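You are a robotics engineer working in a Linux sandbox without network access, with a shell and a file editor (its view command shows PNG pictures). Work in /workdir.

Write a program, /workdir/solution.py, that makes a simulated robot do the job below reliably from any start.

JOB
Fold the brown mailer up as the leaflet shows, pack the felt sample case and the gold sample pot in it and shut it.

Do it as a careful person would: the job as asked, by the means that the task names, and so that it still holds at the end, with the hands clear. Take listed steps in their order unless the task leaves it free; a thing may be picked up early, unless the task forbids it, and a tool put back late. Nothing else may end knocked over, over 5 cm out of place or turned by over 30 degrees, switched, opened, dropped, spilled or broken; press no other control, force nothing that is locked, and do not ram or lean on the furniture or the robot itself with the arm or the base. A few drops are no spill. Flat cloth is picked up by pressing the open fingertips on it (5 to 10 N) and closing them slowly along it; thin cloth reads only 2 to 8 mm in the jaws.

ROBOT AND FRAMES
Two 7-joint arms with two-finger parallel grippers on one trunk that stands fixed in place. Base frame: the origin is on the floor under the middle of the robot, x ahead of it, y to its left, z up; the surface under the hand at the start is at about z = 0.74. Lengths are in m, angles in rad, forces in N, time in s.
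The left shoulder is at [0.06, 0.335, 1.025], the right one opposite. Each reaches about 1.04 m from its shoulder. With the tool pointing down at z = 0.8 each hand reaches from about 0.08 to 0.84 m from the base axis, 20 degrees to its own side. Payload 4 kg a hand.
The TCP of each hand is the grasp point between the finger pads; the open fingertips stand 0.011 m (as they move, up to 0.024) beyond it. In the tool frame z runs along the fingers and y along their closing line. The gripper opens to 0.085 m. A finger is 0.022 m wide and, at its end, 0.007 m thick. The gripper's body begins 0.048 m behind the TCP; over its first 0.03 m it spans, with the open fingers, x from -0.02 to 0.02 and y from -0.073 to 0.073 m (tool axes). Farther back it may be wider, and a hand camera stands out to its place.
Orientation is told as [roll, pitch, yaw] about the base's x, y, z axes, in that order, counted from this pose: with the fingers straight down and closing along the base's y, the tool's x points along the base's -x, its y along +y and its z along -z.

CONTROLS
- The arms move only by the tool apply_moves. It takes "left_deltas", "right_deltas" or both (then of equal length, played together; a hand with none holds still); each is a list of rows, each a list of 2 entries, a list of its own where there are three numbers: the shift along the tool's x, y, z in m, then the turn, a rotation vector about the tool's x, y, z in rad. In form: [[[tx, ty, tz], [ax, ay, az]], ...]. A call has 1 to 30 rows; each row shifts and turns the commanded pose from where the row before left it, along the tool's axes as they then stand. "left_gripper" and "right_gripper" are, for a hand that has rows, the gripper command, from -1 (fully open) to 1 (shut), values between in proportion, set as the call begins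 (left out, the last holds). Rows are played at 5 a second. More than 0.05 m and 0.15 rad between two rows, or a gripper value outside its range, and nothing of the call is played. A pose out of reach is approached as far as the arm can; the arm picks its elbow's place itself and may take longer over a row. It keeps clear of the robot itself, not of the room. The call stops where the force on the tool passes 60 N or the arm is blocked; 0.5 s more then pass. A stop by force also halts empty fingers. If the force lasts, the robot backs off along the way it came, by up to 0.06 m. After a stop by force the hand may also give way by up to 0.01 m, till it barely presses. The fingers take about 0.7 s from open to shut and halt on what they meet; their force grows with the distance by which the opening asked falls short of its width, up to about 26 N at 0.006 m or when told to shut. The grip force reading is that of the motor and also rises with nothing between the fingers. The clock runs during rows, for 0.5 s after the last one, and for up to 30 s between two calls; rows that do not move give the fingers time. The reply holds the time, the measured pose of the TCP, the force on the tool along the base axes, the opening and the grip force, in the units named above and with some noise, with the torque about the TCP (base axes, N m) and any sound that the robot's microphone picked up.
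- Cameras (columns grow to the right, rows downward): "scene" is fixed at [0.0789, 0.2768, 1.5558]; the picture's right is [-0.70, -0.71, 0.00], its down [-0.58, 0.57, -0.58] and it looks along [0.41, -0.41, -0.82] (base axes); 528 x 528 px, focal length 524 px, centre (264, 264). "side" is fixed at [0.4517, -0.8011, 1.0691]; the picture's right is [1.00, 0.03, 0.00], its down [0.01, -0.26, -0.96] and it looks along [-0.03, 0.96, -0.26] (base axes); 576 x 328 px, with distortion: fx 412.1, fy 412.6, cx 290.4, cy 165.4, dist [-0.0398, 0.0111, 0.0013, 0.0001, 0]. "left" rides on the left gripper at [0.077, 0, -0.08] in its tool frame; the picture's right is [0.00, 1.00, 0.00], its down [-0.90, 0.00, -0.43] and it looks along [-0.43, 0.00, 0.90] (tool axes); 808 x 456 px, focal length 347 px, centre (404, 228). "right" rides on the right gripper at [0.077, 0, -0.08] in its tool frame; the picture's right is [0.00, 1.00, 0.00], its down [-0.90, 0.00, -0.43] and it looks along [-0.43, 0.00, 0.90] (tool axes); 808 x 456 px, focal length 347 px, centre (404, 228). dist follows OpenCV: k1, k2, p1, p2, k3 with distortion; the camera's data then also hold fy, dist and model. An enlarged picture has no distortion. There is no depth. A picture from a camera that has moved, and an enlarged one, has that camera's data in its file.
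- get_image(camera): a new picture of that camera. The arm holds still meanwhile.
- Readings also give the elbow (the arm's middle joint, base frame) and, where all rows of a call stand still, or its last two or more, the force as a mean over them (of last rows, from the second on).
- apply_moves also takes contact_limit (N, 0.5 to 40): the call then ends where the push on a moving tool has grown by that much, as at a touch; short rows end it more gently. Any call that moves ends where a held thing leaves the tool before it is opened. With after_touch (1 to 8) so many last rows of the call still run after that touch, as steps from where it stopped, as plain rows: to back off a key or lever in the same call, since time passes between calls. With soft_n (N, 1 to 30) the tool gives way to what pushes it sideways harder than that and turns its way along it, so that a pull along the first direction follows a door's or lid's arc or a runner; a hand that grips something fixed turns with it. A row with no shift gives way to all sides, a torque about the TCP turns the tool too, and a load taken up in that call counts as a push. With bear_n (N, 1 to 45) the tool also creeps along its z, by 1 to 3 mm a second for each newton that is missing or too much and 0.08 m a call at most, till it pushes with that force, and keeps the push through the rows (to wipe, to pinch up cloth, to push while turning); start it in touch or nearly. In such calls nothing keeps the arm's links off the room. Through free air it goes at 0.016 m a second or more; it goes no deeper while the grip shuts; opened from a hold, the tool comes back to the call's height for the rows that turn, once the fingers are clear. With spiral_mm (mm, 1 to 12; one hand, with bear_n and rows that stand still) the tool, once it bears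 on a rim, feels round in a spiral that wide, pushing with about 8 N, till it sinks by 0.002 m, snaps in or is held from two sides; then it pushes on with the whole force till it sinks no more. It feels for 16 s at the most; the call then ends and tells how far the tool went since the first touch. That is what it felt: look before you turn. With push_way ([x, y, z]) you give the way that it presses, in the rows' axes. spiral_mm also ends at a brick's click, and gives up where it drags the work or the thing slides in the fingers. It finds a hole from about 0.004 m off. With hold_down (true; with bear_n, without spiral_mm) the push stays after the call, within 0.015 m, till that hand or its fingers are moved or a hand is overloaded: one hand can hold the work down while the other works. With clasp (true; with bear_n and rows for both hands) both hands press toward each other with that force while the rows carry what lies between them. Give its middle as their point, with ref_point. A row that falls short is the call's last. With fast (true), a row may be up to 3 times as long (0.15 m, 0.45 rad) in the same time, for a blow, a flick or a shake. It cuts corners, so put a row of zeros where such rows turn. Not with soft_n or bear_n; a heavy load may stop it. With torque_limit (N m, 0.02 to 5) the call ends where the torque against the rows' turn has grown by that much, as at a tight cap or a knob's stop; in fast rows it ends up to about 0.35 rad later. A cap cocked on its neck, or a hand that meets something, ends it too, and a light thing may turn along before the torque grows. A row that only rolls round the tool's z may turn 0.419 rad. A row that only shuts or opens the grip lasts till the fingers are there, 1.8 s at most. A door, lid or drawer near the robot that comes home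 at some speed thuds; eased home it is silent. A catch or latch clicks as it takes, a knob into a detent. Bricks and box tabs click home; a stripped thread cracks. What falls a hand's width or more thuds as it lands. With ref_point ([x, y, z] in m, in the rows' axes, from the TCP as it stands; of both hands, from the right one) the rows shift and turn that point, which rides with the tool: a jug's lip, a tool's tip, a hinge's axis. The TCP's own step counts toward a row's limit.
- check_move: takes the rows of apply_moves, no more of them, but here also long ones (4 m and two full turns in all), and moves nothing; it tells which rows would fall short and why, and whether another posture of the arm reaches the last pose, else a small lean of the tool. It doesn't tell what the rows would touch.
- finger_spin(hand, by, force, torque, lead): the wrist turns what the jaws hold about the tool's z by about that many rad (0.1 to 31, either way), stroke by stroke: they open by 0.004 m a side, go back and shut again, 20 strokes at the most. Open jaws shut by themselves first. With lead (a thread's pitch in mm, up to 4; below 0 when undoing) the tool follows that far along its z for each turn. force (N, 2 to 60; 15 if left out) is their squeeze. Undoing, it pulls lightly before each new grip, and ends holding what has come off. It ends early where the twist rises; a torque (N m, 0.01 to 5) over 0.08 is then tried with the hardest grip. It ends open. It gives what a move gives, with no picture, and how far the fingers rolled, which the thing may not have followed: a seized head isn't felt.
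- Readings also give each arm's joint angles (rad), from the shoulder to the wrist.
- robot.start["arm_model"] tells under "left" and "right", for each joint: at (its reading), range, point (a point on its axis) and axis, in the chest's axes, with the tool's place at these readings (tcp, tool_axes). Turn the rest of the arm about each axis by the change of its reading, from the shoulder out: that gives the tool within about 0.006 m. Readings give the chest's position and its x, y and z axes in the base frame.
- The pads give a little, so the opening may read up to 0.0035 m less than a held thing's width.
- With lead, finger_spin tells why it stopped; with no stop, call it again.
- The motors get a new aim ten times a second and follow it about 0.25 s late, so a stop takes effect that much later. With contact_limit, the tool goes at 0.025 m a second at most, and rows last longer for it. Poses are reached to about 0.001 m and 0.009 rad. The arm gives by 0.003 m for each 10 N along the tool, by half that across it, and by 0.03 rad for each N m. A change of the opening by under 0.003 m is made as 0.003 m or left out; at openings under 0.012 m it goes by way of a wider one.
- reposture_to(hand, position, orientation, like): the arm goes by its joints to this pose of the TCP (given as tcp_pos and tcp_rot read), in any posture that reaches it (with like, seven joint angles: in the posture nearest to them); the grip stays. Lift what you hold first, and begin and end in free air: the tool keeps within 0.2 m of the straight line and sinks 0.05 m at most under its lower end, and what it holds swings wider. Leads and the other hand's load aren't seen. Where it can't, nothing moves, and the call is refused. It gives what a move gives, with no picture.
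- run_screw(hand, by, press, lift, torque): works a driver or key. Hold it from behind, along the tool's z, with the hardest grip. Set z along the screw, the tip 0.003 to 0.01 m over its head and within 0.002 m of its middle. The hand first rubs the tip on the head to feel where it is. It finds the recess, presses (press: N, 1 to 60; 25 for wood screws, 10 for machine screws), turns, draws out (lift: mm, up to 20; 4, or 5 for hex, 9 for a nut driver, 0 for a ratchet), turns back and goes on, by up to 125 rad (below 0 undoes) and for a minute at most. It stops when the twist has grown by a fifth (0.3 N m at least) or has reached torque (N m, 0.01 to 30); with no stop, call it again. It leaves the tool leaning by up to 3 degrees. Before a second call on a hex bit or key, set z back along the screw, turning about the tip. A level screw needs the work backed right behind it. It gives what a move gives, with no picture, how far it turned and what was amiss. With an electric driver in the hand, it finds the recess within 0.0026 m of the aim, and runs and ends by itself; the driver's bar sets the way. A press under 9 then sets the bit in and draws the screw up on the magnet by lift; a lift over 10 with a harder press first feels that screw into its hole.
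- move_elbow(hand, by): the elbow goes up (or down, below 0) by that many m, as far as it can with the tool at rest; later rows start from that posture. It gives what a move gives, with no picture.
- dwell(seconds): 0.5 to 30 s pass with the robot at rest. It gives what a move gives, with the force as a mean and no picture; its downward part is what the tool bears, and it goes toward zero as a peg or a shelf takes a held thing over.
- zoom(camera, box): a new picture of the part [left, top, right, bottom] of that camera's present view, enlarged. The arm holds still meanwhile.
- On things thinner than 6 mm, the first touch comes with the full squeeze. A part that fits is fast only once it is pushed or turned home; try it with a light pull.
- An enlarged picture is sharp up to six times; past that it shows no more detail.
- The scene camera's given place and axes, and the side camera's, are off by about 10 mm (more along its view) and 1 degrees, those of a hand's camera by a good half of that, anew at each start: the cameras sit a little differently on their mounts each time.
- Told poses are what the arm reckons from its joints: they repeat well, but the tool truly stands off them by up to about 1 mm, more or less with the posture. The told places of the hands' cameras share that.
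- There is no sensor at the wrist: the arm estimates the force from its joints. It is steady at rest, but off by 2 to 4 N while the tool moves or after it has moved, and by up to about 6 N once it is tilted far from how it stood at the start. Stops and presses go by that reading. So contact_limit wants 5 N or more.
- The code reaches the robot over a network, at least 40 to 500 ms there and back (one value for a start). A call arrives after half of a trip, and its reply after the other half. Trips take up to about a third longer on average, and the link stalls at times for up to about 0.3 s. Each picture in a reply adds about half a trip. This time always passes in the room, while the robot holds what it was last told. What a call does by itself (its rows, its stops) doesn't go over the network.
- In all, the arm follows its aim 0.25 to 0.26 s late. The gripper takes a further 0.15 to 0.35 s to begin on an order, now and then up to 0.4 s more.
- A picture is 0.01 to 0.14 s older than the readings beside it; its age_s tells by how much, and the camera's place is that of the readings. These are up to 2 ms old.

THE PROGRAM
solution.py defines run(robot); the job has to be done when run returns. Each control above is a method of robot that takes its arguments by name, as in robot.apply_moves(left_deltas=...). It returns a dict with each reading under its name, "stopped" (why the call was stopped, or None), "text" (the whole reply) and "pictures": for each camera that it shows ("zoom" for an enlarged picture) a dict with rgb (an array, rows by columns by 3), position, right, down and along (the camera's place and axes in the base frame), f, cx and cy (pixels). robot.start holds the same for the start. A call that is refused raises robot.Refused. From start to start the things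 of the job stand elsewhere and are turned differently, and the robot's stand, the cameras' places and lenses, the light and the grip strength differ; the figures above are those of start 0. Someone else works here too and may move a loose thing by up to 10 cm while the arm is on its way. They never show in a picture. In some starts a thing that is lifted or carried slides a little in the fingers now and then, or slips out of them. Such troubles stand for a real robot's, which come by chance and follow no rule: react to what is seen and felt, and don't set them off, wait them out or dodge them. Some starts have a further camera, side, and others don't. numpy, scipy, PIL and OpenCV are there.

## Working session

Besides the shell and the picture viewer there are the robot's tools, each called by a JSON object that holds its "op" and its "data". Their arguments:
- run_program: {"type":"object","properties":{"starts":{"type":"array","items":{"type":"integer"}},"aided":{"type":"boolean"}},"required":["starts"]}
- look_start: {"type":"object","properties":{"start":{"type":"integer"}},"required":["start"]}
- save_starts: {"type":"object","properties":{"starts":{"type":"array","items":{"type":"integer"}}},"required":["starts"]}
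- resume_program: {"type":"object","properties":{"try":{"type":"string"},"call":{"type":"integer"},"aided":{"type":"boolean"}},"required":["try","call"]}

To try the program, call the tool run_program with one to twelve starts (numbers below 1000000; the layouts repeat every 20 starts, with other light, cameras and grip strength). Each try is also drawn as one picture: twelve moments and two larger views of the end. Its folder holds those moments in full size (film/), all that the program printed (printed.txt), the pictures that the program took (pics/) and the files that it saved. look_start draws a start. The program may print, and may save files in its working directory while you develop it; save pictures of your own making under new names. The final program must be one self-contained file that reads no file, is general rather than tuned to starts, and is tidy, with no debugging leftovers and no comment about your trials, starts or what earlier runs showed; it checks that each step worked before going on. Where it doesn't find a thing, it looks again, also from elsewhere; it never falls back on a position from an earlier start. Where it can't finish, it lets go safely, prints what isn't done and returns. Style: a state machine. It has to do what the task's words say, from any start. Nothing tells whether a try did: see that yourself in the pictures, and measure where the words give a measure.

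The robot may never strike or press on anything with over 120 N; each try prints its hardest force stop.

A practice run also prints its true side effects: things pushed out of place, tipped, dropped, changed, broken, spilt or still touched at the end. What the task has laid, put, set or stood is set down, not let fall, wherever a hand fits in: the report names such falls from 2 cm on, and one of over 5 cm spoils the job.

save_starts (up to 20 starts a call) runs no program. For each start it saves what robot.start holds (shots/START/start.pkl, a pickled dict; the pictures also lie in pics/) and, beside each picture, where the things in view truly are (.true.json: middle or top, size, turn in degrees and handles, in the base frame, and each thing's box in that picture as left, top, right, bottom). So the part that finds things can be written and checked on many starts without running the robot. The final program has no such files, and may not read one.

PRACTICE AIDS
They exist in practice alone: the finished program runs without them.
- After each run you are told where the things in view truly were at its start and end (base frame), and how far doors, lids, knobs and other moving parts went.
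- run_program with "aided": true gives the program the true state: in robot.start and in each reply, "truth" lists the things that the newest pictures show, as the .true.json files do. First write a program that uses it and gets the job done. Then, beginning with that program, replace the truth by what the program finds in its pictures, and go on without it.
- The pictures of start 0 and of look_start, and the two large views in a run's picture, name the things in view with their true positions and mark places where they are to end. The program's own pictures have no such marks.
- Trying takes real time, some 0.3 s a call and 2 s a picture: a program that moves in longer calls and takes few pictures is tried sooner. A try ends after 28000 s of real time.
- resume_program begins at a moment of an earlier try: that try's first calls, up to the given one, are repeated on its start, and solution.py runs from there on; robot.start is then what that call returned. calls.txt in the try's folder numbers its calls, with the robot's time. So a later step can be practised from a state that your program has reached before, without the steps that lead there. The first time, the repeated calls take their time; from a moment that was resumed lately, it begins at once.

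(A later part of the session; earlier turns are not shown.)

{"op": "run_program", "data": {"starts": [0,1,2,3,5,7,15,16,17,19], "aided": true}}

```text
start 0: the program ran to its end; ended at 24 s after 17 calls; force stops 0; side effects: none; picture: runs/036_start0/film.png
truly, at the start (base frame, m): brown mailer middle [0.378, -0.091, 0.741], turned -81.0 degrees; felt sample case middle [0.473, 0.232, 0.748], turned 121.0 degrees; brown mailer inside top [0.382, -0.09, 0.743], turned -81.0 degrees; gold sample pot middle [0.528, -0.282, 0.748], turned -175.0 degrees; brown mailer left lid wing middle [0.53, 0.039, 0.741], turned to 0.0 degrees (shut 90.0, open 0.0); brown mailer left back ear middle [0.443, 0.036, 0.741], turned to 0.0 degrees (shut 90.0, open 0.0); brown mailer right inner wall middle [0.409, -0.277, 0.741], turned to 0.0 degrees (shut 90.0, open 0.0); brown mailer left inner wall middle [0.347, 0.094, 0.741], turned to 0.0 degrees (shut 90.0, open 0.0); brown mailer right wall top middle [0.403, -0.245, 0.741], turned to 0.0 degrees (shut 90.0, open 0.0); brown mailer left wall top middle [0.352, 0.063, 0.741], turned to 0.0 degrees (shut 90.0, open 0.0); brown mailer left outer wall middle [0.358, 0.03, 0.741], turned to -0.0 degrees (shut 90.0, open 0.0); brown mailer right outer wall middle [0.398, -0.212, 0.741], turned to -0.0 degrees (shut 90.0, open 0.0); brown mailer right back ear middle [0.48, -0.191, 0.741], turned to 0.0 degrees (shut 90.0, open 0.0); brown mailer lid middle [0.546, -0.063, 0.741], turned to -0.0 degrees (shut 90.0, open 0.0); brown mailer tuck flap middle [0.626, -0.05, 0.741], turned to -0.0 degrees (shut 90.0, open 0.0); brown mailer right front ear middle [0.313, -0.218, 0.741], turned to -0.0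 degrees (shut 90.0, open 0.0)
truly, at the end (base frame, m): brown mailer middle [0.378, -0.091, 0.741], turned -81.0 degrees; felt sample case middle [0.473, 0.232, 0.748], turned 121.0 degrees; brown mailer inside top [0.382, -0.09, 0.743], turned -81.0 degrees; gold sample pot middle [0.528, -0.282, 0.748], turned -175.0 degrees; brown mailer right inner wall middle [0.409, -0.277, 0.741], turned to 0.0 degrees (shut 90.0, open 0.0); brown mailer right wall top middle [0.403, -0.245, 0.741], turned to 0.0 degrees (shut 90.0, open 0.0); brown mailer right outer wall middle [0.398, -0.212, 0.741], turned to -0.0 degrees (shut 90.0, open 0.0); brown mailer right back ear middle [0.48, -0.191, 0.741], turned to 0.0 degrees (shut 90.0, open 0.0); brown mailer right front ear middle [0.313, -0.218, 0.741], turned to -0.0 degrees (shut 90.0, open 0.0); brown mailer left inner wall middle [0.347, 0.094, 0.741], turned to 0.0 degrees (shut 90.0, open 0.0); brown mailer left wall top middle [0.352, 0.063, 0.741], turned to 0.0 degrees (shut 90.0, open 0.0); brown mailer left back ear middle [0.443, 0.036, 0.741], turned to 0.0 degrees (shut 90.0, open 0.0); brown mailer right lid wing middle [0.564, -0.165, 0.741], turned to 0.0 degrees (shut 90.0, open 0.0); brown mailer left outer wall middle [0.358, 0.03, 0.741], turned to -0.0 degrees (shut 90.0, open 0.0); brown mailer back wall middle [0.463, -0.077, 0.741], turned to -0.0 degrees (shut 90.0, open 0.0); brown mailer left lid wing middle [0.53, 0.039, 0.741], turned to 0.0 degrees (shut 90.0, open 0.0)
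truly, parts that move: brown mailer left lid wing turns from 90 (shut) to 0 (open) degrees: 0 at the start, 0 to 0 on the way, 0 at the end; brown mailer left back ear turns from 90 (shut) to 0 (open) degrees: 0 at the start, 0 to 0 on the way, 0 at the end; brown mailer right inner wall turns from 90 (shut) to 0 (open) degrees: 0 at the start, 0 to 0 on the way, 0 at the end; brown mailer left inner wall turns from 90 (shut) to 0 (open) degrees: 0 at the start, 0 to 0 on the way, 0 at the end; brown mailer right wall top turns from 90 (shut) to 0 (open) degrees: 0 at the start, 0 to 0 on the way, 0 at the end; brown mailer left wall top turns from 90 (shut) to 0 (open) degrees: 0 at the start, 0 to 0 on the way, 0 at the end; brown mailer left outer wall turns from 90 (shut) to 0 (open) degrees: -0 at the start, -0 to -0 on the way, -0 at the end; brown mailer right outer wall turns from 90 (shut) to 0 (open) degrees: -0 at the start, -0 to -0 on the way, -0 at the end
front E 367
back E 330
out E 272
case E 451
pot E 433

start 1: the program ran to its end; ended at 27 s after 17 calls; force stops 0; side effects: none; picture: runs/036_start1/film.png
truly, at the start (base frame, m): brown mailer middle [0.432, 0.022, 0.741], turned -53.0 degrees; felt sample case middle [0.64, 0.287, 0.748], turned 163.0 degrees; brown mailer inside top [0.435, 0.024, 0.743], turned -53.0 degrees; gold sample pot middle [0.531, -0.24, 0.748], turned -29.0 degrees; brown mailer right inner wall middle [0.545, -0.128, 0.741], turned to 0.0 degrees (shut 90.0, open 0.0); brown mailer right front ear middle [0.434, -0.121, 0.741], turned to -0.0 degrees (shut 90.0, open 0.0); brown mailer right wall top middle [0.526, -0.102, 0.741], turned to 0.0 degrees (shut 90.0, open 0.0); brown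 mailer right outer wall middle [0.506, -0.076, 0.741], turned to -0.0 degrees (shut 90.0, open 0.0); brown mailer left lid wing middle [0.506, 0.208, 0.741], turned to 0.0 degrees (shut 90.0, open 0.0); brown mailer right back ear middle [0.569, -0.018, 0.741], turned to 0.0 degrees (shut 90.0, open 0.0); brown mailer left back ear middle [0.43, 0.165, 0.741], turned to 0.0 degrees (shut 90.0, open 0.0); brown mailer front wall middle [0.364, -0.03, 0.741], turned to 0.0 degrees (shut 90.0, open 0.0); brown mailer lid middle [0.568, 0.125, 0.741], turned to -0.0 degrees (shut 90.0, open 0.0); brown mailer tuck flap middle [0.632, 0.174, 0.741], turned to -0.0 degrees (shut 90.0, open 0.0); brown mailer back wall middle [0.5, 0.074, 0.741], turned to -0.0 degrees (shut 90.0, open 0.0); brown mailer left outer wall middle [0.358, 0.12, 0.741], turned to -0.0 degrees (shut 90.0, open 0.0)
truly, at the end (base frame, m): brown mailer middle [0.432, 0.022, 0.741], turned -53.0 degrees; felt sample case middle [0.64, 0.287, 0.748], turned 163.0 degrees; brown mailer inside top [0.435, 0.024, 0.743], turned -53.0 degrees; gold sample pot middle [0.531, -0.24, 0.748], turned -29.0 degrees; brown mailer left back ear middle [0.43, 0.165, 0.741], turned to 0.0 degrees (shut 90.0, open 0.0); brown mailer right front ear middle [0.434, -0.121, 0.741], turned to -0.0 degrees (shut 90.0, open 0.0); brown mailer left lid wing middle [0.506, 0.208, 0.741], turned to 0.0 degrees (shut 90.0, open 0.0); brown mailer left inner wall middle [0.318, 0.172, 0.741], turned to 0.0 degrees (shut 90.0, open 0.0); brown mailer left wall top middle [0.338, 0.146, 0.741], turned to 0.0 degrees (shut 90.0, open 0.0); brown mailer right inner wall middle [0.545, -0.128, 0.741], turned to 0.0 degrees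 (shut 90.0, open 0.0); brown mailer right wall top middle [0.526, -0.102, 0.741], turned to 0.0 degrees (shut 90.0, open 0.0); brown mailer left outer wall middle [0.358, 0.12, 0.741], turned to -0.0 degrees (shut 90.0, open 0.0); brown mailer right outer wall middle [0.506, -0.076, 0.741], turned to -0.0 degrees (shut 90.0, open 0.0); brown mailer lid middle [0.568, 0.125, 0.741], turned to -0.0 degrees (shut 90.0, open 0.0); brown mailer front wall middle [0.364, -0.03, 0.741], turned to 0.0 degrees (shut 90.0, open 0.0); brown mailer back wall middle [0.5, 0.074, 0.741], turned to -0.0 degrees (shut 90.0, open 0.0)
truly, parts that move: brown mailer right inner wall turns from 90 (shut) to 0 (open) degrees: 0 at the start, 0 to 0 on the way, 0 at the end; brown mailer right front ear turns from 90 (shut) to 0 (open) degrees: -0 at the start, -0 to -0 on the way, -0 at the end; brown mailer right wall top turns from 90 (shut) to 0 (open) degrees: 0 at the start, 0 to 0 on the way, 0 at the end; brown mailer right outer wall turns from 90 (shut) to 0 (open) degrees: -0 at the start, -0 to -0 on the way, -0 at the end; brown mailer left lid wing turns from 90 (shut) to 0 (open) degrees: 0 at the start, 0 to 0 on the way, 0 at the end; brown mailer right back ear turns from 90 (shut) to 0 (open) degrees: 0 at the start, 0 to 0 on the way, 0 at the end; brown mailer left back ear turns from 90 (shut) to 0 (open) degrees: 0 at the start, 0 to 0 on the way, 0 at the end; brown mailer front wall turns from 90 (shut) to 0 (open) degrees: 0 at the start, 0 to 0 on the way, 0 at the end
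front E 341
back E 329
out E 280
case E 468
pot E 475

start 2: the program ran to its end; ended at 25 s after 17 calls; force stops 0; side effects: none; picture: runs/036_start2/film.png
truly, at the start (base frame, m): brown mailer middle [0.383, 0.05, 0.741], turned -116.0 degrees; felt sample case middle [0.542, 0.289, 0.748], turned 125.0 degrees; brown mailer inside top [0.387, 0.048, 0.743], turned -116.0 degrees; gold sample pot middle [0.633, -0.182, 0.748], turned 118.0 degrees; brown mailer right lid wing middle [0.493, -0.117, 0.741], turned to 0.0 degrees (shut 90.0, open 0.0); brown mailer lid middle [0.537, -0.024, 0.741], turned to -0.0 degrees (shut 90.0, open 0.0); brown mailer tuck flap middle [0.61, -0.059, 0.741], turned to -0.0 degrees (shut 90.0, open 0.0); brown mailer right back ear middle [0.41, -0.09, 0.741], turned to 0.0 degrees (shut 90.0, open 0.0); brown mailer back wall middle [0.461, 0.013, 0.741], turned to -0.0 degrees (shut 90.0, open 0.0); brown mailer left wall top middle [0.451, 0.191, 0.741], turned to 0.0 degrees (shut 90.0, open 0.0); brown mailer left outer wall middle [0.436, 0.161, 0.741], turned to -0.0 degrees (shut 90.0, open 0.0); brown mailer left inner wall middle [0.465, 0.22, 0.741], turned to 0.0 degrees (shut 90.0, open 0.0); brown mailer left front ear middle [0.357, 0.19, 0.741], turned to -0.0 degrees (shut 90.0, open 0.0); brown mailer left lid wing middle [0.582, 0.069, 0.741], turned to 0.0 degrees (shut 90.0, open 0.0); brown mailer right outer wall middle [0.33, -0.061, 0.741], turned to -0.0 degrees (shut 90.0, open 0.0); brown mailer left back ear middle [0.509, 0.117, 0.741], turned to 0.0 degrees (shut 90.0, open 0.0)
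truly, at the end (base frame, m): brown mailer middle [0.383, 0.05, 0.741], turned -116.0 degrees; felt sample case middle [0.542, 0.289, 0.748], turned 125.0 degrees; brown mailer inside top [0.387, 0.048, 0.743], turned -116.0 degrees; gold sample pot middle [0.633, -0.182, 0.748], turned 118.0 degrees; brown mailer left inner wall middle [0.465, 0.22, 0.741], turned to 0.0 degrees (shut 90.0, open 0.0); brown mailer right lid wing middle [0.493, -0.117, 0.741], turned to 0.0 degrees (shut 90.0, open 0.0); brown mailer left wall top middle [0.451, 0.191, 0.741], turned to 0.0 degrees (shut 90.0, open 0.0); brown mailer right back ear middle [0.41, -0.09, 0.741], turned to 0.0 degrees (shut 90.0, open 0.0); brown mailer left front ear middle [0.357, 0.19, 0.741], turned to -0.0 degrees (shut 90.0, open 0.0); brown mailer left outer wall middle [0.436, 0.161, 0.741], turned to -0.0 degrees (shut 90.0, open 0.0); brown mailer right inner wall middle [0.302, -0.12, 0.741], turned to 0.0 degrees (shut 90.0, open 0.0); brown mailer right wall top middle [0.316, -0.09, 0.741], turned to 0.0 degrees (shut 90.0, open 0.0); brown mailer right outer wall middle [0.33, -0.061, 0.741], turned to -0.0 degrees (shut 90.0, open 0.0); brown mailer left back ear middle [0.509, 0.117, 0.741], turned to 0.0 degrees (shut 90.0, open 0.0); brown mailer lid middle [0.537, -0.024, 0.741], turned to -0.0 degrees (shut 90.0, open 0.0); brown mailer back wall middle [0.461, 0.013, 0.741], turned to -0.0 degrees (shut 90.0, open 0.0)
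truly, parts that move: brown mailer right lid wing turns from 90 (shut) to 0 (open) degrees: 0 at the start, 0 to 0 on the way, 0 at the end; brown mailer lid turns from 90 (shut) to 0 (open) degrees: -0 at the start, -0 to -0 on the way, -0 at the end; brown mailer tuck flap turns from 90 (shut) to 0 (open) degrees: -0 at the start, -0 to -0 on the way, -0 at the end; brown mailer right back ear turns from 90 (shut) to 0 (open) degrees: 0 at the start, 0 to 0 on the way, 0 at the end; brown mailer back wall turns from 90 (shut) to 0 (open) degrees: -0 at the start, -0 to -0 on the way, -0 at the end; brown mailer left wall top turns from 90 (shut) to 0 (open) degrees: 0 at the start, 0 to 0 on the way, 0 at the end; brown mailer left outer wall turns from 90 (shut) to 0 (open) degrees: -0 at the start, -0 to -0 on the way, -0 at the end; brown mailer left inner wall turns from 90 (shut) to 0 (open) degrees: 0 at the start, 0 to 0 on the way, 0 at the end
front E 343
back E 333
out E 290
case E 494
pot E 485

start 3: the program ran to its end; ended at 25 s after 17 calls; force stops 0; side effects: none; picture: runs/036_start3/film.png
truly, at the start (base frame, m): brown mailer middle [0.463, 0.006, 0.741], turned -63.0 degrees; felt sample case middle [0.538, 0.293, 0.748], turned -128.0 degrees; brown mailer inside top [0.466, 0.008, 0.743], turned -63.0 degrees; gold sample pot middle [0.429, -0.277, 0.748], turned 36.0 degrees; brown mailer right inner wall middle [0.547, -0.162, 0.741], turned to 0.0 degrees (shut 90.0, open 0.0); brown mailer right wall top middle [0.532, -0.133, 0.741], turned to 0.0 degrees (shut 90.0, open 0.0); brown mailer right outer wall middle [0.518, -0.104, 0.741], turned to -0.0 degrees (shut 90.0, open 0.0); brown mailer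 right front ear middle [0.438, -0.134, 0.741], turned to -0.0 degrees (shut 90.0, open 0.0); brown mailer right back ear middle [0.59, -0.059, 0.741], turned to 0.0 degrees (shut 90.0, open 0.0); brown mailer front wall middle [0.386, -0.032, 0.741], turned to 0.0 degrees (shut 90.0, open 0.0); brown mailer left back ear middle [0.487, 0.147, 0.741], turned to 0.0 degrees (shut 90.0, open 0.0); brown mailer left lid wing middle [0.57, 0.176, 0.741], turned to 0.0 degrees (shut 90.0, open 0.0); brown mailer left inner wall middle [0.379, 0.175, 0.741], turned to 0.0 degrees (shut 90.0, open 0.0); brown mailer back wall middle [0.54, 0.045, 0.741], turned to -0.0 degrees (shut 90.0, open 0.0); brown mailer left wall top middle [0.393, 0.146, 0.741], turned to 0.0 degrees (shut 90.0, open 0.0); brown mailer right lid wing middle [0.662, -0.01, 0.741], turned to 0.0 degrees (shut 90.0, open 0.0)
truly, at the end (base frame, m): brown mailer middle [0.463, 0.006, 0.741], turned -63.0 degrees; felt sample case middle [0.538, 0.293, 0.748], turned -128.0 degrees; brown mailer inside top [0.466, 0.008, 0.743], turned -63.0 degrees; gold sample pot middle [0.429, -0.277, 0.748], turned 36.0 degrees; brown mailer left inner wall middle [0.379, 0.175, 0.741], turned to 0.0 degrees (shut 90.0, open 0.0); brown mailer right front ear middle [0.438, -0.134, 0.741], turned to -0.0 degrees (shut 90.0, open 0.0); brown mailer left wall top middle [0.393, 0.146, 0.741], turned to 0.0 degrees (shut 90.0, open 0.0); brown mailer left back ear middle [0.487, 0.147, 0.741], turned to 0.0 degrees (shut 90.0, open 0.0); brown mailer left outer wall middle [0.408, 0.117, 0.741], turned to -0.0 degrees (shut 90.0, open 0.0); brown mailer right inner wall middle [0.547, -0.162, 0.741], turned to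 0.0 degrees (shut 90.0, open 0.0); brown mailer right wall top middle [0.532, -0.133, 0.741], turned to 0.0 degrees (shut 90.0, open 0.0); brown mailer right outer wall middle [0.518, -0.104, 0.741], turned to -0.0 degrees (shut 90.0, open 0.0); brown mailer left lid wing middle [0.57, 0.176, 0.741], turned to 0.0 degrees (shut 90.0, open 0.0); brown mailer left front ear middle [0.336, 0.071, 0.741], turned to -0.0 degrees (shut 90.0, open 0.0); brown mailer front wall middle [0.386, -0.032, 0.741], turned to 0.0 degrees (shut 90.0, open 0.0); brown mailer back wall middle [0.54, 0.045, 0.741], turned to -0.0 degrees (shut 90.0, open 0.0)
truly, parts that move: brown mailer right inner wall turns from 90 (shut) to 0 (open) degrees: 0 at the start, 0 to 0 on the way, 0 at the end; brown mailer right wall top turns from 90 (shut) to 0 (open) degrees: 0 at the start, 0 to 0 on the way, 0 at the end; brown mailer right outer wall turns from 90 (shut) to 0 (open) degrees: -0 at the start, -0 to -0 on the way, -0 at the end; brown mailer right front ear turns from 90 (shut) to 0 (open) degrees: -0 at the start, -0 to -0 on the way, -0 at the end; brown mailer right back ear turns from 90 (shut) to 0 (open) degrees: 0 at the start, 0 to 0 on the way, 0 at the end; brown mailer front wall turns from 90 (shut) to 0 (open) degrees: 0 at the start, 0 to 0 on the way, 0 at the end; brown mailer left back ear turns from 90 (shut) to 0 (open) degrees: 0 at the start, 0 to 0 on the way, 0 at the end; brown mailer left lid wing turns from 90 (shut) to 0 (open) degrees: 0 at the start, 0 to 0 on the way, 0 at the end
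front E 444
back E 356
out E 314
case E 493
pot E 461

start 5: the program ran to its end; ended at 19 s after 15 calls; force stops 0; side effects: none; picture: runs/036_start5/film.png
truly, at the start (base frame, m): brown mailer middle [0.488, 0.148, 0.741], turned -151.0 degrees; felt sample case middle [0.475, 0.422, 0.748], turned -62.0 degrees; brown mailer inside top [0.49, 0.144, 0.743], turned -151.0 degrees; gold sample pot middle [0.529, -0.218, 0.748], turned -106.0 degrees; brown mailer right lid wing middle [0.479, -0.052, 0.741], turned to 0.0 degrees (shut 90.0, open 0.0); brown mailer right back ear middle [0.428, 0.019, 0.741], turned to 0.0 degrees (shut 90.0, open 0.0); brown mailer lid middle [0.57, -0.002, 0.741], turned to -0.0 degrees (shut 90.0, open 0.0); brown mailer back wall middle [0.529, 0.072, 0.741], turned to -0.0 degrees (shut 90.0, open 0.0); brown mailer tuck flap middle [0.608, -0.073, 0.741], turned to -0.0 degrees (shut 90.0, open 0.0); brown mailer left front ear middle [0.548, 0.277, 0.741], turned to -0.0 degrees (shut 90.0, open 0.0); brown mailer right outer wall middle [0.38, 0.089, 0.741], turned to -0.0 degrees (shut 90.0, open 0.0); brown mailer right wall top middle [0.351, 0.073, 0.741], turned to 0.0 degrees (shut 90.0, open 0.0); brown mailer front wall middle [0.447, 0.223, 0.741], turned to 0.0 degrees (shut 90.0, open 0.0); brown mailer right inner wall middle [0.323, 0.058, 0.741], turned to 0.0 degrees (shut 90.0, open 0.0); brown mailer left outer wall middle [0.596, 0.207, 0.741], turned to -0.0 degrees (shut 90.0, open 0.0); brown mailer left wall top middle [0.625, 0.223, 0.741], turned to 0.0 degrees (shut 90.0, open 0.0)
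truly, at the end (base frame, m): brown mailer middle [0.488, 0.148, 0.741], turned -151.0 degrees; felt sample case middle [0.475, 0.422, 0.748], turned -62.0 degrees; brown mailer inside top [0.49, 0.144, 0.743], turned -151.0 degrees; gold sample pot middle [0.529, -0.218, 0.748], turned -106.0 degrees; brown mailer left front ear middle [0.548, 0.277, 0.741], turned to -0.0 degrees (shut 90.0, open 0.0); brown mailer front wall middle [0.447, 0.223, 0.741], turned to 0.0 degrees (shut 90.0, open 0.0); brown mailer right lid wing middle [0.479, -0.052, 0.741], turned to 0.0 degrees (shut 90.0, open 0.0); brown mailer left outer wall middle [0.596, 0.207, 0.741], turned to -0.0 degrees (shut 90.0, open 0.0); brown mailer left wall top middle [0.625, 0.223, 0.741], turned to 0.0 degrees (shut 90.0, open 0.0); brown mailer left inner wall middle [0.653, 0.238, 0.741], turned to 0.0 degrees (shut 90.0, open 0.0); brown mailer right back ear middle [0.428, 0.019, 0.741], turned to 0.0 degrees (shut 90.0, open 0.0); brown mailer tuck flap middle [0.608, -0.073, 0.741], turned to -0.0 degrees (shut 90.0, open 0.0); brown mailer lid middle [0.57, -0.002, 0.741], turned to -0.0 degrees (shut 90.0, open 0.0); brown mailer right front ear middle [0.347, 0.167, 0.741], turned to -0.0 degrees (shut 90.0, open 0.0); brown mailer back wall middle [0.529, 0.072, 0.741], turned to -0.0 degrees (shut 90.0, open 0.0); brown mailer right wall top middle [0.351, 0.073, 0.741], turned to 0.0 degrees (shut 90.0, open 0.0)
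truly, parts that move: brown mailer right lid wing turns from 90 (shut) to 0 (open) degrees: 0 at the start, 0 to 0 on the way, 0 at the end; brown mailer right back ear turns from 90 (shut) to 0 (open) degrees: 0 at the start, 0 to 0 on the way, 0 at the end; brown mailer lid turns from 90 (shut) to 0 (open) degrees: -0 at the start, -0 to -0 on the way, -0 at the end; brown mailer back wall turns from 90 (shut) to 0 (open) degrees: -0 at the start, -0 to -0 on the way, -0 at the end; brown mailer tuck flap turns from 90 (shut) to 0 (open) degrees: -0 at the start, -0 to -0 on the way, -0 at the end; brown mailer left front ear turns from 90 (shut) to 0 (open) degrees: -0 at the start, -0 to -0 on the way, -0 at the end; brown mailer right outer wall turns from 90 (shut) to 0 (open) degrees: -0 at the start, -0 to -0 on the way, -0 at the end; brown mailer right wall top turns from 90 (shut) to 0 (open) degrees: 0 at the start, 0 to 0 on the way, 0 at the end
front E 477
back E 370
out E 341
  # 11 the left upper arm leant on something, up to 40 N
  # 11 hardest press of base, trunk or arm so far: 39 N
  # 12 the left upper arm leant on something, up to 49 N
  # 12 hardest press of base, trunk or arm so far: 49 N
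  # 13 the left upper arm leant on something, up to 67 N
  # 13 hardest press of base, trunk or arm so far: 67 N
  # 13 stopped in row 1 (left hand): the arm was blocked (upper arm on something outside); the commanded pose is now the measured one
TROUBLE stopped in row 1 (left hand): the arm was blocked (upper arm on something outside); the commanded pose is now the measured one
trouble   #15 t19 [0.488, 0.148, 0.741] -151.0 0  L[-1,-1,2]w85e[0,0,0] R[0,-1,-1]w85e[0,0,0] E587

start 7: the program ran to its end; ended at 30 s after 17 calls; force stops 0; side effects: none; picture: runs/036_start7/film.png
truly, at the start (base frame, m): brown mailer middle [0.355, -0.041, 0.741], turned -76.0 degrees; felt sample case middle [0.427, 0.255, 0.748], turned 10.0 degrees; brown mailer inside top [0.359, -0.04, 0.743], turned -76.0 degrees; gold sample pot middle [0.643, -0.227, 0.748], turned -121.0 degrees; brown mailer left lid wing middle [0.497, 0.1, 0.741], turned to 0.0 degrees (shut 90.0, open 0.0); brown mailer left back ear middle [0.41, 0.09, 0.741], turned to 0.0 degrees (shut 90.0, open 0.0); brown mailer right inner wall middle [0.399, -0.224, 0.741], turned to 0.0 degrees (shut 90.0, open 0.0); brown mailer right wall top middle [0.392, -0.193, 0.741], turned to 0.0 degrees (shut 90.0, open 0.0); brown mailer lid middle [0.521, -0.001, 0.741], turned to -0.0 degrees (shut 90.0, open 0.0); brown mailer right back ear middle [0.464, -0.133, 0.741], turned to 0.0 degrees (shut 90.0, open 0.0); brown mailer tuck flap middle [0.599, 0.018, 0.741], turned to -0.0 degrees (shut 90.0, open 0.0); brown mailer right outer wall middle [0.384, -0.161, 0.741], turned to -0.0 degrees (shut 90.0, open 0.0); brown mailer left inner wall middle [0.311, 0.142, 0.741],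 turned to 0.0 degrees (shut 90.0, open 0.0); brown mailer left wall top middle [0.318, 0.11, 0.741], turned to 0.0 degrees (shut 90.0, open 0.0); brown mailer left outer wall middle [0.326, 0.078, 0.741], turned to -0.0 degrees (shut 90.0, open 0.0); brown mailer back wall middle [0.439, -0.021, 0.741], turned to -0.0 degrees (shut 90.0, open 0.0)
truly, at the end (base frame, m): brown mailer middle [0.355, -0.041, 0.741], turned -76.0 degrees; felt sample case middle [0.427, 0.255, 0.748], turned 10.0 degrees; brown mailer inside top [0.359, -0.04, 0.743], turned -76.0 degrees; gold sample pot middle [0.643, -0.227, 0.748], turned -121.0 degrees; brown mailer right inner wall middle [0.399, -0.224, 0.741], turned to 0.0 degrees (shut 90.0, open 0.0); brown mailer right wall top middle [0.392, -0.193, 0.741], turned to 0.0 degrees (shut 90.0, open 0.0); brown mailer right outer wall middle [0.384, -0.161, 0.741], turned to -0.0 degrees (shut 90.0, open 0.0); brown mailer left back ear middle [0.41, 0.09, 0.741], turned to 0.0 degrees (shut 90.0, open 0.0); brown mailer left lid wing middle [0.497, 0.1, 0.741], turned to 0.0 degrees (shut 90.0, open 0.0); brown mailer right back ear middle [0.464, -0.133, 0.741], turned to 0.0 degrees (shut 90.0, open 0.0); brown mailer left inner wall middle [0.311, 0.142, 0.741], turned to 0.0 degrees (shut 90.0, open 0.0); brown mailer left wall top middle [0.318, 0.11, 0.741], turned to 0.0 degrees (shut 90.0, open 0.0); brown mailer right front ear middle [0.3, -0.173, 0.741], turned to -0.0 degrees (shut 90.0, open 0.0); brown mailer left outer wall middle [0.326, 0.078, 0.741], turned to -0.0 degrees (shut 90.0, open 0.0); brown mailer right lid wing middle [0.546, -0.102, 0.741], turned to 0.0 degrees (shut 90.0, open 0.0); brown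 mailer lid middle [0.521, -0.001, 0.741], turned to -0.0 degrees (shut 90.0, open 0.0)
truly, parts that move: brown mailer left lid wing turns from 90 (shut) to 0 (open) degrees: 0 at the start, 0 to 0 on the way, 0 at the end; brown mailer left back ear turns from 90 (shut) to 0 (open) degrees: 0 at the start, 0 to 0 on the way, 0 at the end; brown mailer right inner wall turns from 90 (shut) to 0 (open) degrees: 0 at the start, 0 to 0 on the way, 0 at the end; brown mailer right wall top turns from 90 (shut) to 0 (open) degrees: 0 at the start, 0 to 0 on the way, 0 at the end; brown mailer lid turns from 90 (shut) to 0 (open) degrees: -0 at the start, -0 to -0 on the way, -0 at the end; brown mailer right back ear turns from 90 (shut) to 0 (open) degrees: 0 at the start, 0 to 0 on the way, 0 at the end; brown mailer tuck flap turns from 90 (shut) to 0 (open) degrees: -0 at the start, -0 to -0 on the way, -0 at the end; brown mailer right outer wall turns from 90 (shut) to 0 (open) degrees: -0 at the start, -0 to -0 on the way, -0 at the end
front E 352
back E 325
out E 265
case E 462
pot E 430

start 15: the program ran to its end; ended at 34 s after 17 calls; force stops 0; side effects: none; picture: runs/036_start15/film.png
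truly, at the start (base frame, m): brown mailer middle [0.425, -0.057, 0.741], turned 8.0 degrees; felt sample case middle [0.584, 0.262, 0.748], turned -128.0 degrees; brown mailer inside top [0.425, -0.053, 0.743], turned 8.0 degrees; gold sample pot middle [0.338, -0.278, 0.748], turned -19.0 degrees; brown mailer front wall middle [0.437, -0.142, 0.741], turned to 0.0 degrees (shut 90.0, open 0.0); brown mailer right front ear middle [0.55, -0.125, 0.741], turned to -0.0 degrees (shut 90.0, open 0.0); brown mailer right lid wing middle [0.505, 0.127, 0.741], turned to 0.0 degrees (shut 90.0, open 0.0); brown mailer tuck flap middle [0.392, 0.192, 0.741], turned to -0.0 degrees (shut 90.0, open 0.0); brown mailer left front ear middle [0.323, -0.156, 0.741], turned to -0.0 degrees (shut 90.0, open 0.0); brown mailer lid middle [0.403, 0.112, 0.741], turned to -0.0 degrees (shut 90.0, open 0.0); brown mailer right back ear middle [0.528, 0.043, 0.741], turned to 0.0 degrees (shut 90.0, open 0.0); brown mailer right outer wall middle [0.547, -0.04, 0.741], turned to -0.0 degrees (shut 90.0, open 0.0); brown mailer right wall top middle [0.58, -0.036, 0.741], turned to 0.0 degrees (shut 90.0, open 0.0); brown mailer back wall middle [0.414, 0.029, 0.741], turned to -0.0 degrees (shut 90.0, open 0.0); brown mailer right inner wall middle [0.612, -0.032, 0.741], turned to 0.0 degrees (shut 90.0, open 0.0); brown mailer left outer wall middle [0.303, -0.073, 0.741], turned to -0.0 degrees (shut 90.0, open 0.0)
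truly, at the end (base frame, m): brown mailer middle [0.425, -0.057, 0.741], turned 8.0 degrees; felt sample case middle [0.584, 0.262, 0.748], turned -128.0 degrees; brown mailer inside top [0.425, -0.053, 0.743], turned 8.0 degrees; gold sample pot middle [0.338, -0.278, 0.748], turned -19.0 degrees; brown mailer tuck flap middle [0.392, 0.192, 0.741], turned to -0.0 degrees (shut 90.0, open 0.0); brown mailer lid middle [0.403, 0.112, 0.741], turned to -0.0 degrees (shut 90.0, open 0.0); brown mailer right lid wing middle [0.505, 0.127, 0.741], turned to 0.0 degrees (shut 90.0, open 0.0); brown mailer front wall middle [0.437, -0.142, 0.741], turned to 0.0 degrees (shut 90.0, open 0.0); brown mailer left front ear middle [0.323, -0.156, 0.741], turned to -0.0 degrees (shut 90.0, open 0.0); brown mailer left lid wing middle [0.3, 0.099, 0.741], turned to 0.0 degrees (shut 90.0, open 0.0); brown mailer back wall middle [0.414, 0.029, 0.741], turned to -0.0 degrees (shut 90.0, open 0.0); brown mailer right front ear middle [0.55, -0.125, 0.741], turned to -0.0 degrees (shut 90.0, open 0.0); brown mailer right back ear middle [0.528, 0.043, 0.741], turned to 0.0 degrees (shut 90.0, open 0.0); brown mailer left outer wall middle [0.303, -0.073, 0.741], turned to -0.0 degrees (shut 90.0, open 0.0); brown mailer left back ear middle [0.3, 0.012, 0.741], turned to 0.0 degrees (shut 90.0, open 0.0); brown mailer left wall top middle [0.271, -0.078, 0.741], turned to -0.0 degrees (shut 90.0, open 0.0)
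truly, parts that move: brown mailer front wall turns from 90 (shut) to 0 (open) degrees: 0 at the start, 0 to 0 on the way, 0 at the end; brown mailer right front ear turns from 90 (shut) to 0 (open) degrees: -0 at the start, -0 to -0 on the way, -0 at the end; brown mailer right lid wing turns from 90 (shut) to 0 (open) degrees: 0 at the start, 0 to 0 on the way, 0 at the end; brown mailer tuck flap turns from 90 (shut) to 0 (open) degrees: -0 at the start, -0 to -0 on the way, -0 at the end; brown mailer left front ear turns from 90 (shut) to 0 (open) degrees: -0 at the start, -0 to -0 on the way, -0 at the end; brown mailer lid turns from 90 (shut) to 0 (open) degrees: -0 at the start, -0 to -0 on the way, -0 at the end; brown mailer right back ear turns from 90 (shut) to 0 (open) degrees: 0 at the start, 0 to 0 on the way, 0 at the end; brown mailer right outer wall turns from 90 (shut) to 0 (open) degrees: -0 at the start, -0 to -0 on the way, -0 at the end
front E 361
back E 328
out E 270
case E 453
pot E 426

start 16: the program ran to its end; ended at 18 s after 15 calls; force stops 0; side effects: none; picture: runs/036_start16/film.png
truly, at the start (base frame, m): brown mailer middle [0.357, -0.049, 0.741], turned -80.0 degrees; felt sample case middle [0.481, 0.205, 0.748], turned -21.0 degrees; brown mailer inside top [0.361, -0.048, 0.743], turned -80.0 degrees; gold sample pot middle [0.504, -0.346, 0.748], turned 149.0 degrees; brown mailer left back ear middle [0.421, 0.078, 0.741], turned to 0.0 degrees (shut 90.0, open 0.0); brown mailer left lid wing middle [0.508, 0.082, 0.741], turned to 0.0 degrees (shut 90.0, open 0.0); brown mailer left wall top middle [0.331, 0.105, 0.741], turned to 0.0 degrees (shut 90.0, open 0.0); brown mailer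 left inner wall middle [0.326, 0.137, 0.741], turned to 0.0 degrees (shut 90.0, open 0.0); brown mailer left outer wall middle [0.336, 0.072, 0.741], turned to -0.0 degrees (shut 90.0, open 0.0); brown mailer right inner wall middle [0.388, -0.234, 0.741], turned to 0.0 degrees (shut 90.0, open 0.0); brown mailer right wall top middle [0.383, -0.203, 0.741], turned to 0.0 degrees (shut 90.0, open 0.0); brown mailer right back ear middle [0.459, -0.148, 0.741], turned to 0.0 degrees (shut 90.0, open 0.0); brown mailer right outer wall middle [0.377, -0.17, 0.741], turned to -0.0 degrees (shut 90.0, open 0.0); brown mailer back wall middle [0.442, -0.035, 0.741], turned to -0.0 degrees (shut 90.0, open 0.0); brown mailer lid middle [0.525, -0.021, 0.741], turned to -0.0 degrees (shut 90.0, open 0.0); brown mailer right lid wing middle [0.543, -0.123, 0.741], turned to 0.0 degrees (shut 90.0, open 0.0)
truly, at the end (base frame, m): brown mailer middle [0.357, -0.049, 0.741], turned -80.0 degrees; felt sample case middle [0.481, 0.205, 0.748], turned -21.0 degrees; brown mailer inside top [0.361, -0.048, 0.743], turned -80.0 degrees; gold sample pot middle [0.504, -0.346, 0.748], turned 149.0 degrees; brown mailer left lid wing middle [0.508, 0.082, 0.741], turned to 0.0 degrees (shut 90.0, open 0.0); brown mailer left back ear middle [0.421, 0.078, 0.741], turned to 0.0 degrees (shut 90.0, open 0.0); brown mailer left inner wall middle [0.326, 0.137, 0.741], turned to 0.0 degrees (shut 90.0, open 0.0); brown mailer left wall top middle [0.331, 0.105, 0.741], turned to 0.0 degrees (shut 90.0, open 0.0); brown mailer left outer wall middle [0.336, 0.072, 0.741], turned to -0.0 degrees (shut 90.0, open 0.0); brown mailer lid middle [0.525, -0.021, 0.741], turned to -0.0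 degrees (shut 90.0, open 0.0); brown mailer right back ear middle [0.459, -0.148, 0.741], turned to 0.0 degrees (shut 90.0, open 0.0); brown mailer right inner wall middle [0.388, -0.234, 0.741], turned to 0.0 degrees (shut 90.0, open 0.0); brown mailer right wall top middle [0.383, -0.203, 0.741], turned to 0.0 degrees (shut 90.0, open 0.0); brown mailer back wall middle [0.442, -0.035, 0.741], turned to -0.0 degrees (shut 90.0, open 0.0); brown mailer right outer wall middle [0.377, -0.17, 0.741], turned to -0.0 degrees (shut 90.0, open 0.0); brown mailer tuck flap middle [0.604, -0.007, 0.741], turned to -0.0 degrees (shut 90.0, open 0.0)
truly, parts that move: brown mailer left back ear turns from 90 (shut) to 0 (open) degrees: 0 at the start, 0 to 0 on the way, 0 at the end; brown mailer left lid wing turns from 90 (shut) to 0 (open) degrees: 0 at the start, 0 to 0 on the way, 0 at the end; brown mailer left wall top turns from 90 (shut) to 0 (open) degrees: 0 at the start, 0 to 0 on the way, 0 at the end; brown mailer left inner wall turns from 90 (shut) to 0 (open) degrees: 0 at the start, 0 to 0 on the way, 0 at the end; brown mailer left outer wall turns from 90 (shut) to 0 (open) degrees: -0 at the start, -0 to -0 on the way, -0 at the end; brown mailer right inner wall turns from 90 (shut) to 0 (open) degrees: 0 at the start, 0 to 0 on the way, 0 at the end; brown mailer right wall top turns from 90 (shut) to 0 (open) degrees: 0 at the start, 0 to 0 on the way, 0 at the end; brown mailer right back ear turns from 90 (shut) to 0 (open) degrees: 0 at the start, 0 to 0 on the way, 0 at the end
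front E 361
back E 328
out E 269
  # 11 the left upper arm leant on something, up to 9 N
case E 440
  # 13 the left upper arm leant on something, up to 19 N
  # 13 stopped in row 2 (left hand): the arm was blocked; the commanded pose is now the measured one
TROUBLE stopped in row 2 (left hand): the arm was blocked; the commanded pose is now the measured one
trouble   #15 t17 [0.357, -0.049, 0.741] -80.0 0  L[1,0,1]w85e[0,0,0] R[-1,0,0]w85e[0,0,0] E440

start 17: the program ran to its end; ended at 17 s after 13 calls; force stops 0; side effects: none; picture: runs/036_start17/film.png
truly, at the start (base frame, m): brown mailer middle [0.455, -0.051, 0.741], turned -60.0 degrees; felt sample case middle [0.433, 0.269, 0.748], turned -105.0 degrees; brown mailer inside top [0.459, -0.049, 0.743], turned -60.0 degrees; gold sample pot middle [0.542, -0.315, 0.748], turned 82.0 degrees; brown mailer right inner wall middle [0.55, -0.214, 0.741], turned to 0.0 degrees (shut 90.0, open 0.0); brown mailer right front ear middle [0.44, -0.193, 0.741], turned to -0.0 degrees (shut 90.0, open 0.0); brown mailer right wall top middle [0.533, -0.186, 0.741], turned to 0.0 degrees (shut 90.0, open 0.0); brown mailer right outer wall middle [0.517, -0.157, 0.741], turned to -0.0 degrees (shut 90.0, open 0.0); brown mailer right back ear middle [0.586, -0.108, 0.741], turned to 0.0 degrees (shut 90.0, open 0.0); brown mailer front wall middle [0.381, -0.094, 0.741], turned to 0.0 degrees (shut 90.0, open 0.0); brown mailer left back ear middle [0.471, 0.091, 0.741], turned to 0.0 degrees (shut 90.0, open 0.0); brown mailer left wall top middle [0.377, 0.084, 0.741], turned to 0.0 degrees (shut 90.0, open 0.0); brown mailer left outer wall middle [0.394, 0.056, 0.741], turned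 to -0.0 degrees (shut 90.0, open 0.0); brown mailer left inner wall middle [0.361, 0.112, 0.741], turned to 0.0 degrees (shut 90.0, open 0.0); brown mailer left lid wing middle [0.552, 0.125, 0.741], turned to 0.0 degrees (shut 90.0, open 0.0); brown mailer back wall middle [0.53, -0.008, 0.741], turned to -0.0 degrees (shut 90.0, open 0.0)
truly, at the end (base frame, m): brown mailer middle [0.455, -0.051, 0.741], turned -60.0 degrees; felt sample case middle [0.433, 0.269, 0.748], turned -105.0 degrees; brown mailer inside top [0.459, -0.049, 0.743], turned -60.0 degrees; gold sample pot middle [0.542, -0.315, 0.748], turned 82.0 degrees; brown mailer left back ear middle [0.471, 0.091, 0.741], turned to 0.0 degrees (shut 90.0, open 0.0); brown mailer left inner wall middle [0.361, 0.112, 0.741], turned to 0.0 degrees (shut 90.0, open 0.0); brown mailer left lid wing middle [0.552, 0.125, 0.741], turned to 0.0 degrees (shut 90.0, open 0.0); brown mailer left wall top middle [0.377, 0.084, 0.741], turned to 0.0 degrees (shut 90.0, open 0.0); brown mailer left outer wall middle [0.394, 0.056, 0.741], turned to -0.0 degrees (shut 90.0, open 0.0); brown mailer right front ear middle [0.44, -0.193, 0.741], turned to -0.0 degrees (shut 90.0, open 0.0); brown mailer right wall top middle [0.533, -0.186, 0.741], turned to 0.0 degrees (shut 90.0, open 0.0); brown mailer right outer wall middle [0.517, -0.157, 0.741], turned to -0.0 degrees (shut 90.0, open 0.0); brown mailer right inner wall middle [0.55, -0.214, 0.741], turned to 0.0 degrees (shut 90.0, open 0.0); brown mailer front wall middle [0.381, -0.094, 0.741], turned to 0.0 degrees (shut 90.0, open 0.0); brown mailer back wall middle [0.53, -0.008, 0.741], turned to -0.0 degrees (shut 90.0, open 0.0); brown mailer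 lid middle [0.603, 0.034, 0.741], turned to -0.0 degrees (shut 90.0, open 0.0)
truly, parts that move: brown mailer right inner wall turns from 90 (shut) to 0 (open) degrees: 0 at the start, 0 to 0 on the way, 0 at the end; brown mailer right front ear turns from 90 (shut) to 0 (open) degrees: -0 at the start, -0 to -0 on the way, -0 at the end; brown mailer right wall top turns from 90 (shut) to 0 (open) degrees: 0 at the start, 0 to 0 on the way, 0 at the end; brown mailer right outer wall turns from 90 (shut) to 0 (open) degrees: -0 at the start, -0 to -0 on the way, -0 at the end; brown mailer right back ear turns from 90 (shut) to 0 (open) degrees: 0 at the start, 0 to 0 on the way, 0 at the end; brown mailer front wall turns from 90 (shut) to 0 (open) degrees: 0 at the start, 0 to 0 on the way, 0 at the end; brown mailer left back ear turns from 90 (shut) to 0 (open) degrees: 0 at the start, 0 to 0 on the way, 0 at the end; brown mailer left wall top turns from 90 (shut) to 0 (open) degrees: 0 at the start, 0 to 0 on the way, 0 at the end
front E 340
back E 319
out E 258
  # 11 the left upper arm leant on something, up to 24 N
  # 11 stopped in row 4 (left hand): the arm was blocked (upper arm on something outside); the commanded pose is now the measured one
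TROUBLE stopped in row 4 (left hand): the arm was blocked (upper arm on something outside); the commanded pose is now the measured one
trouble   #13 t16 [0.455, -0.051, 0.741] -60.0 0  L[0,0,-1]w85e[0,0,0] R[1,-1,-1]w85e[0,0,0] E430

start 19: the program ran to its end; ended at 27 s after 17 calls; force stops 0; side effects: none; picture: runs/036_start19/film.png
truly, at the start (base frame, m): brown mailer middle [0.463, 0.068, 0.741], turned -67.0 degrees; felt sample case middle [0.516, 0.362, 0.748], turned 41.0 degrees; brown mailer inside top [0.467, 0.069, 0.743], turned -67.0 degrees; gold sample pot middle [0.634, -0.088, 0.748], turned 35.0 degrees; brown mailer left back ear middle [0.497, 0.206, 0.741], turned to 0.0 degrees (shut 90.0, open 0.0); brown mailer right inner wall middle [0.536, -0.106, 0.741], turned to 0.0 degrees (shut 90.0, open 0.0); brown mailer left inner wall middle [0.39, 0.241, 0.741], turned to 0.0 degrees (shut 90.0, open 0.0); brown mailer left lid wing middle [0.581, 0.229, 0.741], turned to 0.0 degrees (shut 90.0, open 0.0); brown mailer right wall top middle [0.523, -0.076, 0.741], turned to 0.0 degrees (shut 90.0, open 0.0); brown mailer left wall top middle [0.403, 0.211, 0.741], turned to 0.0 degrees (shut 90.0, open 0.0); brown mailer right outer wall middle [0.511, -0.046, 0.741], turned to -0.0 degrees (shut 90.0, open 0.0); brown mailer left outer wall middle [0.415, 0.181, 0.741], turned to -0.0 degrees (shut 90.0, open 0.0); brown mailer right front ear middle [0.429, -0.071, 0.741], turned to -0.0 degrees (shut 90.0, open 0.0); brown mailer right back ear middle [0.585, -0.006, 0.741], turned to 0.0 degrees (shut 90.0, open 0.0); brown mailer back wall middle [0.542, 0.101, 0.741], turned to -0.0 degrees (shut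 90.0, open 0.0); brown mailer lid middle [0.62, 0.134, 0.741], turned to -0.0 degrees (shut 90.0, open 0.0)
truly, at the end (base frame, m): brown mailer middle [0.463, 0.068, 0.741], turned -67.0 degrees; felt sample case middle [0.516, 0.362, 0.748], turned 41.0 degrees; brown mailer inside top [0.467, 0.069, 0.743], turned -67.0 degrees; gold sample pot middle [0.634, -0.088, 0.748], turned 35.0 degrees; brown mailer left inner wall middle [0.39, 0.241, 0.741], turned to 0.0 degrees (shut 90.0, open 0.0); brown mailer left wall top middle [0.403, 0.211, 0.741], turned to 0.0 degrees (shut 90.0, open 0.0); brown mailer right front ear middle [0.429, -0.071, 0.741], turned to -0.0 degrees (shut 90.0, open 0.0); brown mailer left back ear middle [0.497, 0.206, 0.741], turned to 0.0 degrees (shut 90.0, open 0.0); brown mailer left outer wall middle [0.415, 0.181, 0.741], turned to -0.0 degrees (shut 90.0, open 0.0); brown mailer right inner wall middle [0.536, -0.106, 0.741], turned to 0.0 degrees (shut 90.0, open 0.0); brown mailer right wall top middle [0.523, -0.076, 0.741], turned to 0.0 degrees (shut 90.0, open 0.0); brown mailer right outer wall middle [0.511, -0.046, 0.741], turned to -0.0 degrees (shut 90.0, open 0.0); brown mailer left lid wing middle [0.581, 0.229, 0.741], turned to 0.0 degrees (shut 90.0, open 0.0); brown mailer left front ear middle [0.341, 0.141, 0.741], turned to -0.0 degrees (shut 90.0, open 0.0); brown mailer front wall middle [0.384, 0.035, 0.741], turned to 0.0 degrees (shut 90.0, open 0.0); brown mailer back wall middle [0.542, 0.101, 0.741], turned to -0.0 degrees (shut 90.0, open 0.0)
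truly, parts that move: brown mailer left back ear turns from 90 (shut) to 0 (open) degrees: 0 at the start, 0 to 0 on the way, 0 at the end; brown mailer right inner wall turns from 90 (shut) to 0 (open) degrees: 0 at the start, 0 to 0 on the way, 0 at the end; brown mailer left inner wall turns from 90 (shut) to 0 (open) degrees: 0 at the start, 0 to 0 on the way, 0 at the end; brown mailer left lid wing turns from 90 (shut) to 0 (open) degrees: 0 at the start, 0 to 0 on the way, 0 at the end; brown mailer right wall top turns from 90 (shut) to 0 (open) degrees: 0 at the start, 0 to 0 on the way, 0 at the end; brown mailer left wall top turns from 90 (shut) to 0 (open) degrees: 0 at the start, 0 to 0 on the way, 0 at the end; brown mailer right outer wall turns from 90 (shut) to 0 (open) degrees: -0 at the start, -0 to -0 on the way, -0 at the end; brown mailer left outer wall turns from 90 (shut) to 0 (open) degrees: -0 at the start, -0 to -0 on the way, -0 at the end
front E 448
back E 365
out E 337
case E 557
pot E 509
```

```bash
cd /workdir && ls runs/036_*/views.pkl && grep -o "^[a-z ]*#[0-9]* .*E[0-9]*$" runs/032_start14/printed.txt | awk '{printf "%s:%s ",$1,$NF}'; echo; sed -n 69,85p dev/lsim.py | cut -c1-250; python3 -c "
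import pickle;m=pickle.load(open('shots/0/start.pkl','rb'))['arm_model']['left'];print(m['range'])"
```

```text
runs/036_start0/views.pkl
runs/036_start1/views.pkl
runs/036_start15/views.pkl
runs/036_start19/views.pkl
runs/036_start2/views.pkl
runs/036_start3/views.pkl
runs/036_start7/views.pkl
slid:E115 lifted:E182 lifted:E91 pinched:E90 swung:E185 let:E178 behind:E178 creased:E178 back:E178 slid:E216 slid:E138 behind:E412 creased:E370 front:E370 ear:E375 ear:E371 ears:E371 lifted:E371 pinched:E371 raised:E371 regrip:E371 bent:E371 let:E371 roll:E371 roll:E371 roll:E371 roll:E371 roll:E371 roll:E371 roll:E371 nudge:E371 nudge:E371 nudge:E371 press:E459 shut:E460 open:E459 press:E461 shut:E462 open:E457 free:E453 ear:E411 ear:E155 ears:E119 lifted:E81 pinched:E129 raised:E135 let:E93 roll:E175 roll:E169 roll:E162 roll:E154 roll:E127 roll:E89 roll:E52 trouble:E28 
    def __init__(s,pose=(0.45,0,-90),**mu):
        s.mu=dict(dict(M=1.05,soft=0.8,card=0.4,table=0.45,hand=0.5,pad=0.7),**mu)
        s.m=m=mujoco.MjModel.from_xml_string(build(s.mu)); s.d=d=mujoco.MjData(m)
        s.qa=np.array([m.joint(n).qposadr[0] for n in NAMES]); s.acc=np.zeros(len(NAMES)); s.ji=np.array([m.joint(n).id for n in NAMES]); s.len=np.array([P[n][4] for n in NAMES])/1000
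        a=np.radians(pose[2]); d.qpos[:7]=[pose[0],pose[1],0.7414,np.cos(a/2),0,0,np.sin(a/2)]
        s.cmd={'left':(np.array([0.45,0.13,1.05]),R0),'right':(np.array([0.45,-0.3,1.05]),R0)}
        s.aim=dict(s.cmd); s.grip={'left':85.4,'right':85.4}; s.gw=dict(s.grip); s.gd={'left':0,'right':0}
        for h,(p,R) in s.cmd.items():
            a=m.joint(h).qposadr[0]; d.qpos[a:a+7]=[*p,*Rot.from_matrix(R).as_quat(scalar_first=True)]
        s.arm={h:Arm(h) for h in s.cmd}; s.kin={}; s.F={h:np.zeros(3) for h in s.cmd}; s.log={}; s.frames=[]; s.latched={'l':False,'r':False}; s.trace=[]
        s.bid={h:m.body(h).id for h in s.cmd}; s.dof={h:m.joint(h).dofadr[0] for h in s.cmd}
        for h in s.cmd: m.dof_damping[s.dof[h]:s.dof[h]+6]=[220,220,220,2.5,2.5,2.5]
        for h in s.cmd:
            A=s.arm[h]; c,C,_,_=A.fk(A.q)
            for t in np.linspace(0,1,10): A.follow(c+t*(s.cmd[h][0]-c),R0)
        mujoco.mj_forward(m,d); s.start=s.reply(None); s.every=0; s.next=0
        s.gname=[m.geom(i).name or m.body(m.geom_bodyid[i]).name for i in range(m.ngeom)]
[[-3.05433, 3.05433], [-2.19911, 2.19911], [-3.05433, 3.05433], [0.03491, 2.53073], [-3.05433, 3.05433], [-2.04204, 2.04204], [-3.05433, 3.05433]]
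```

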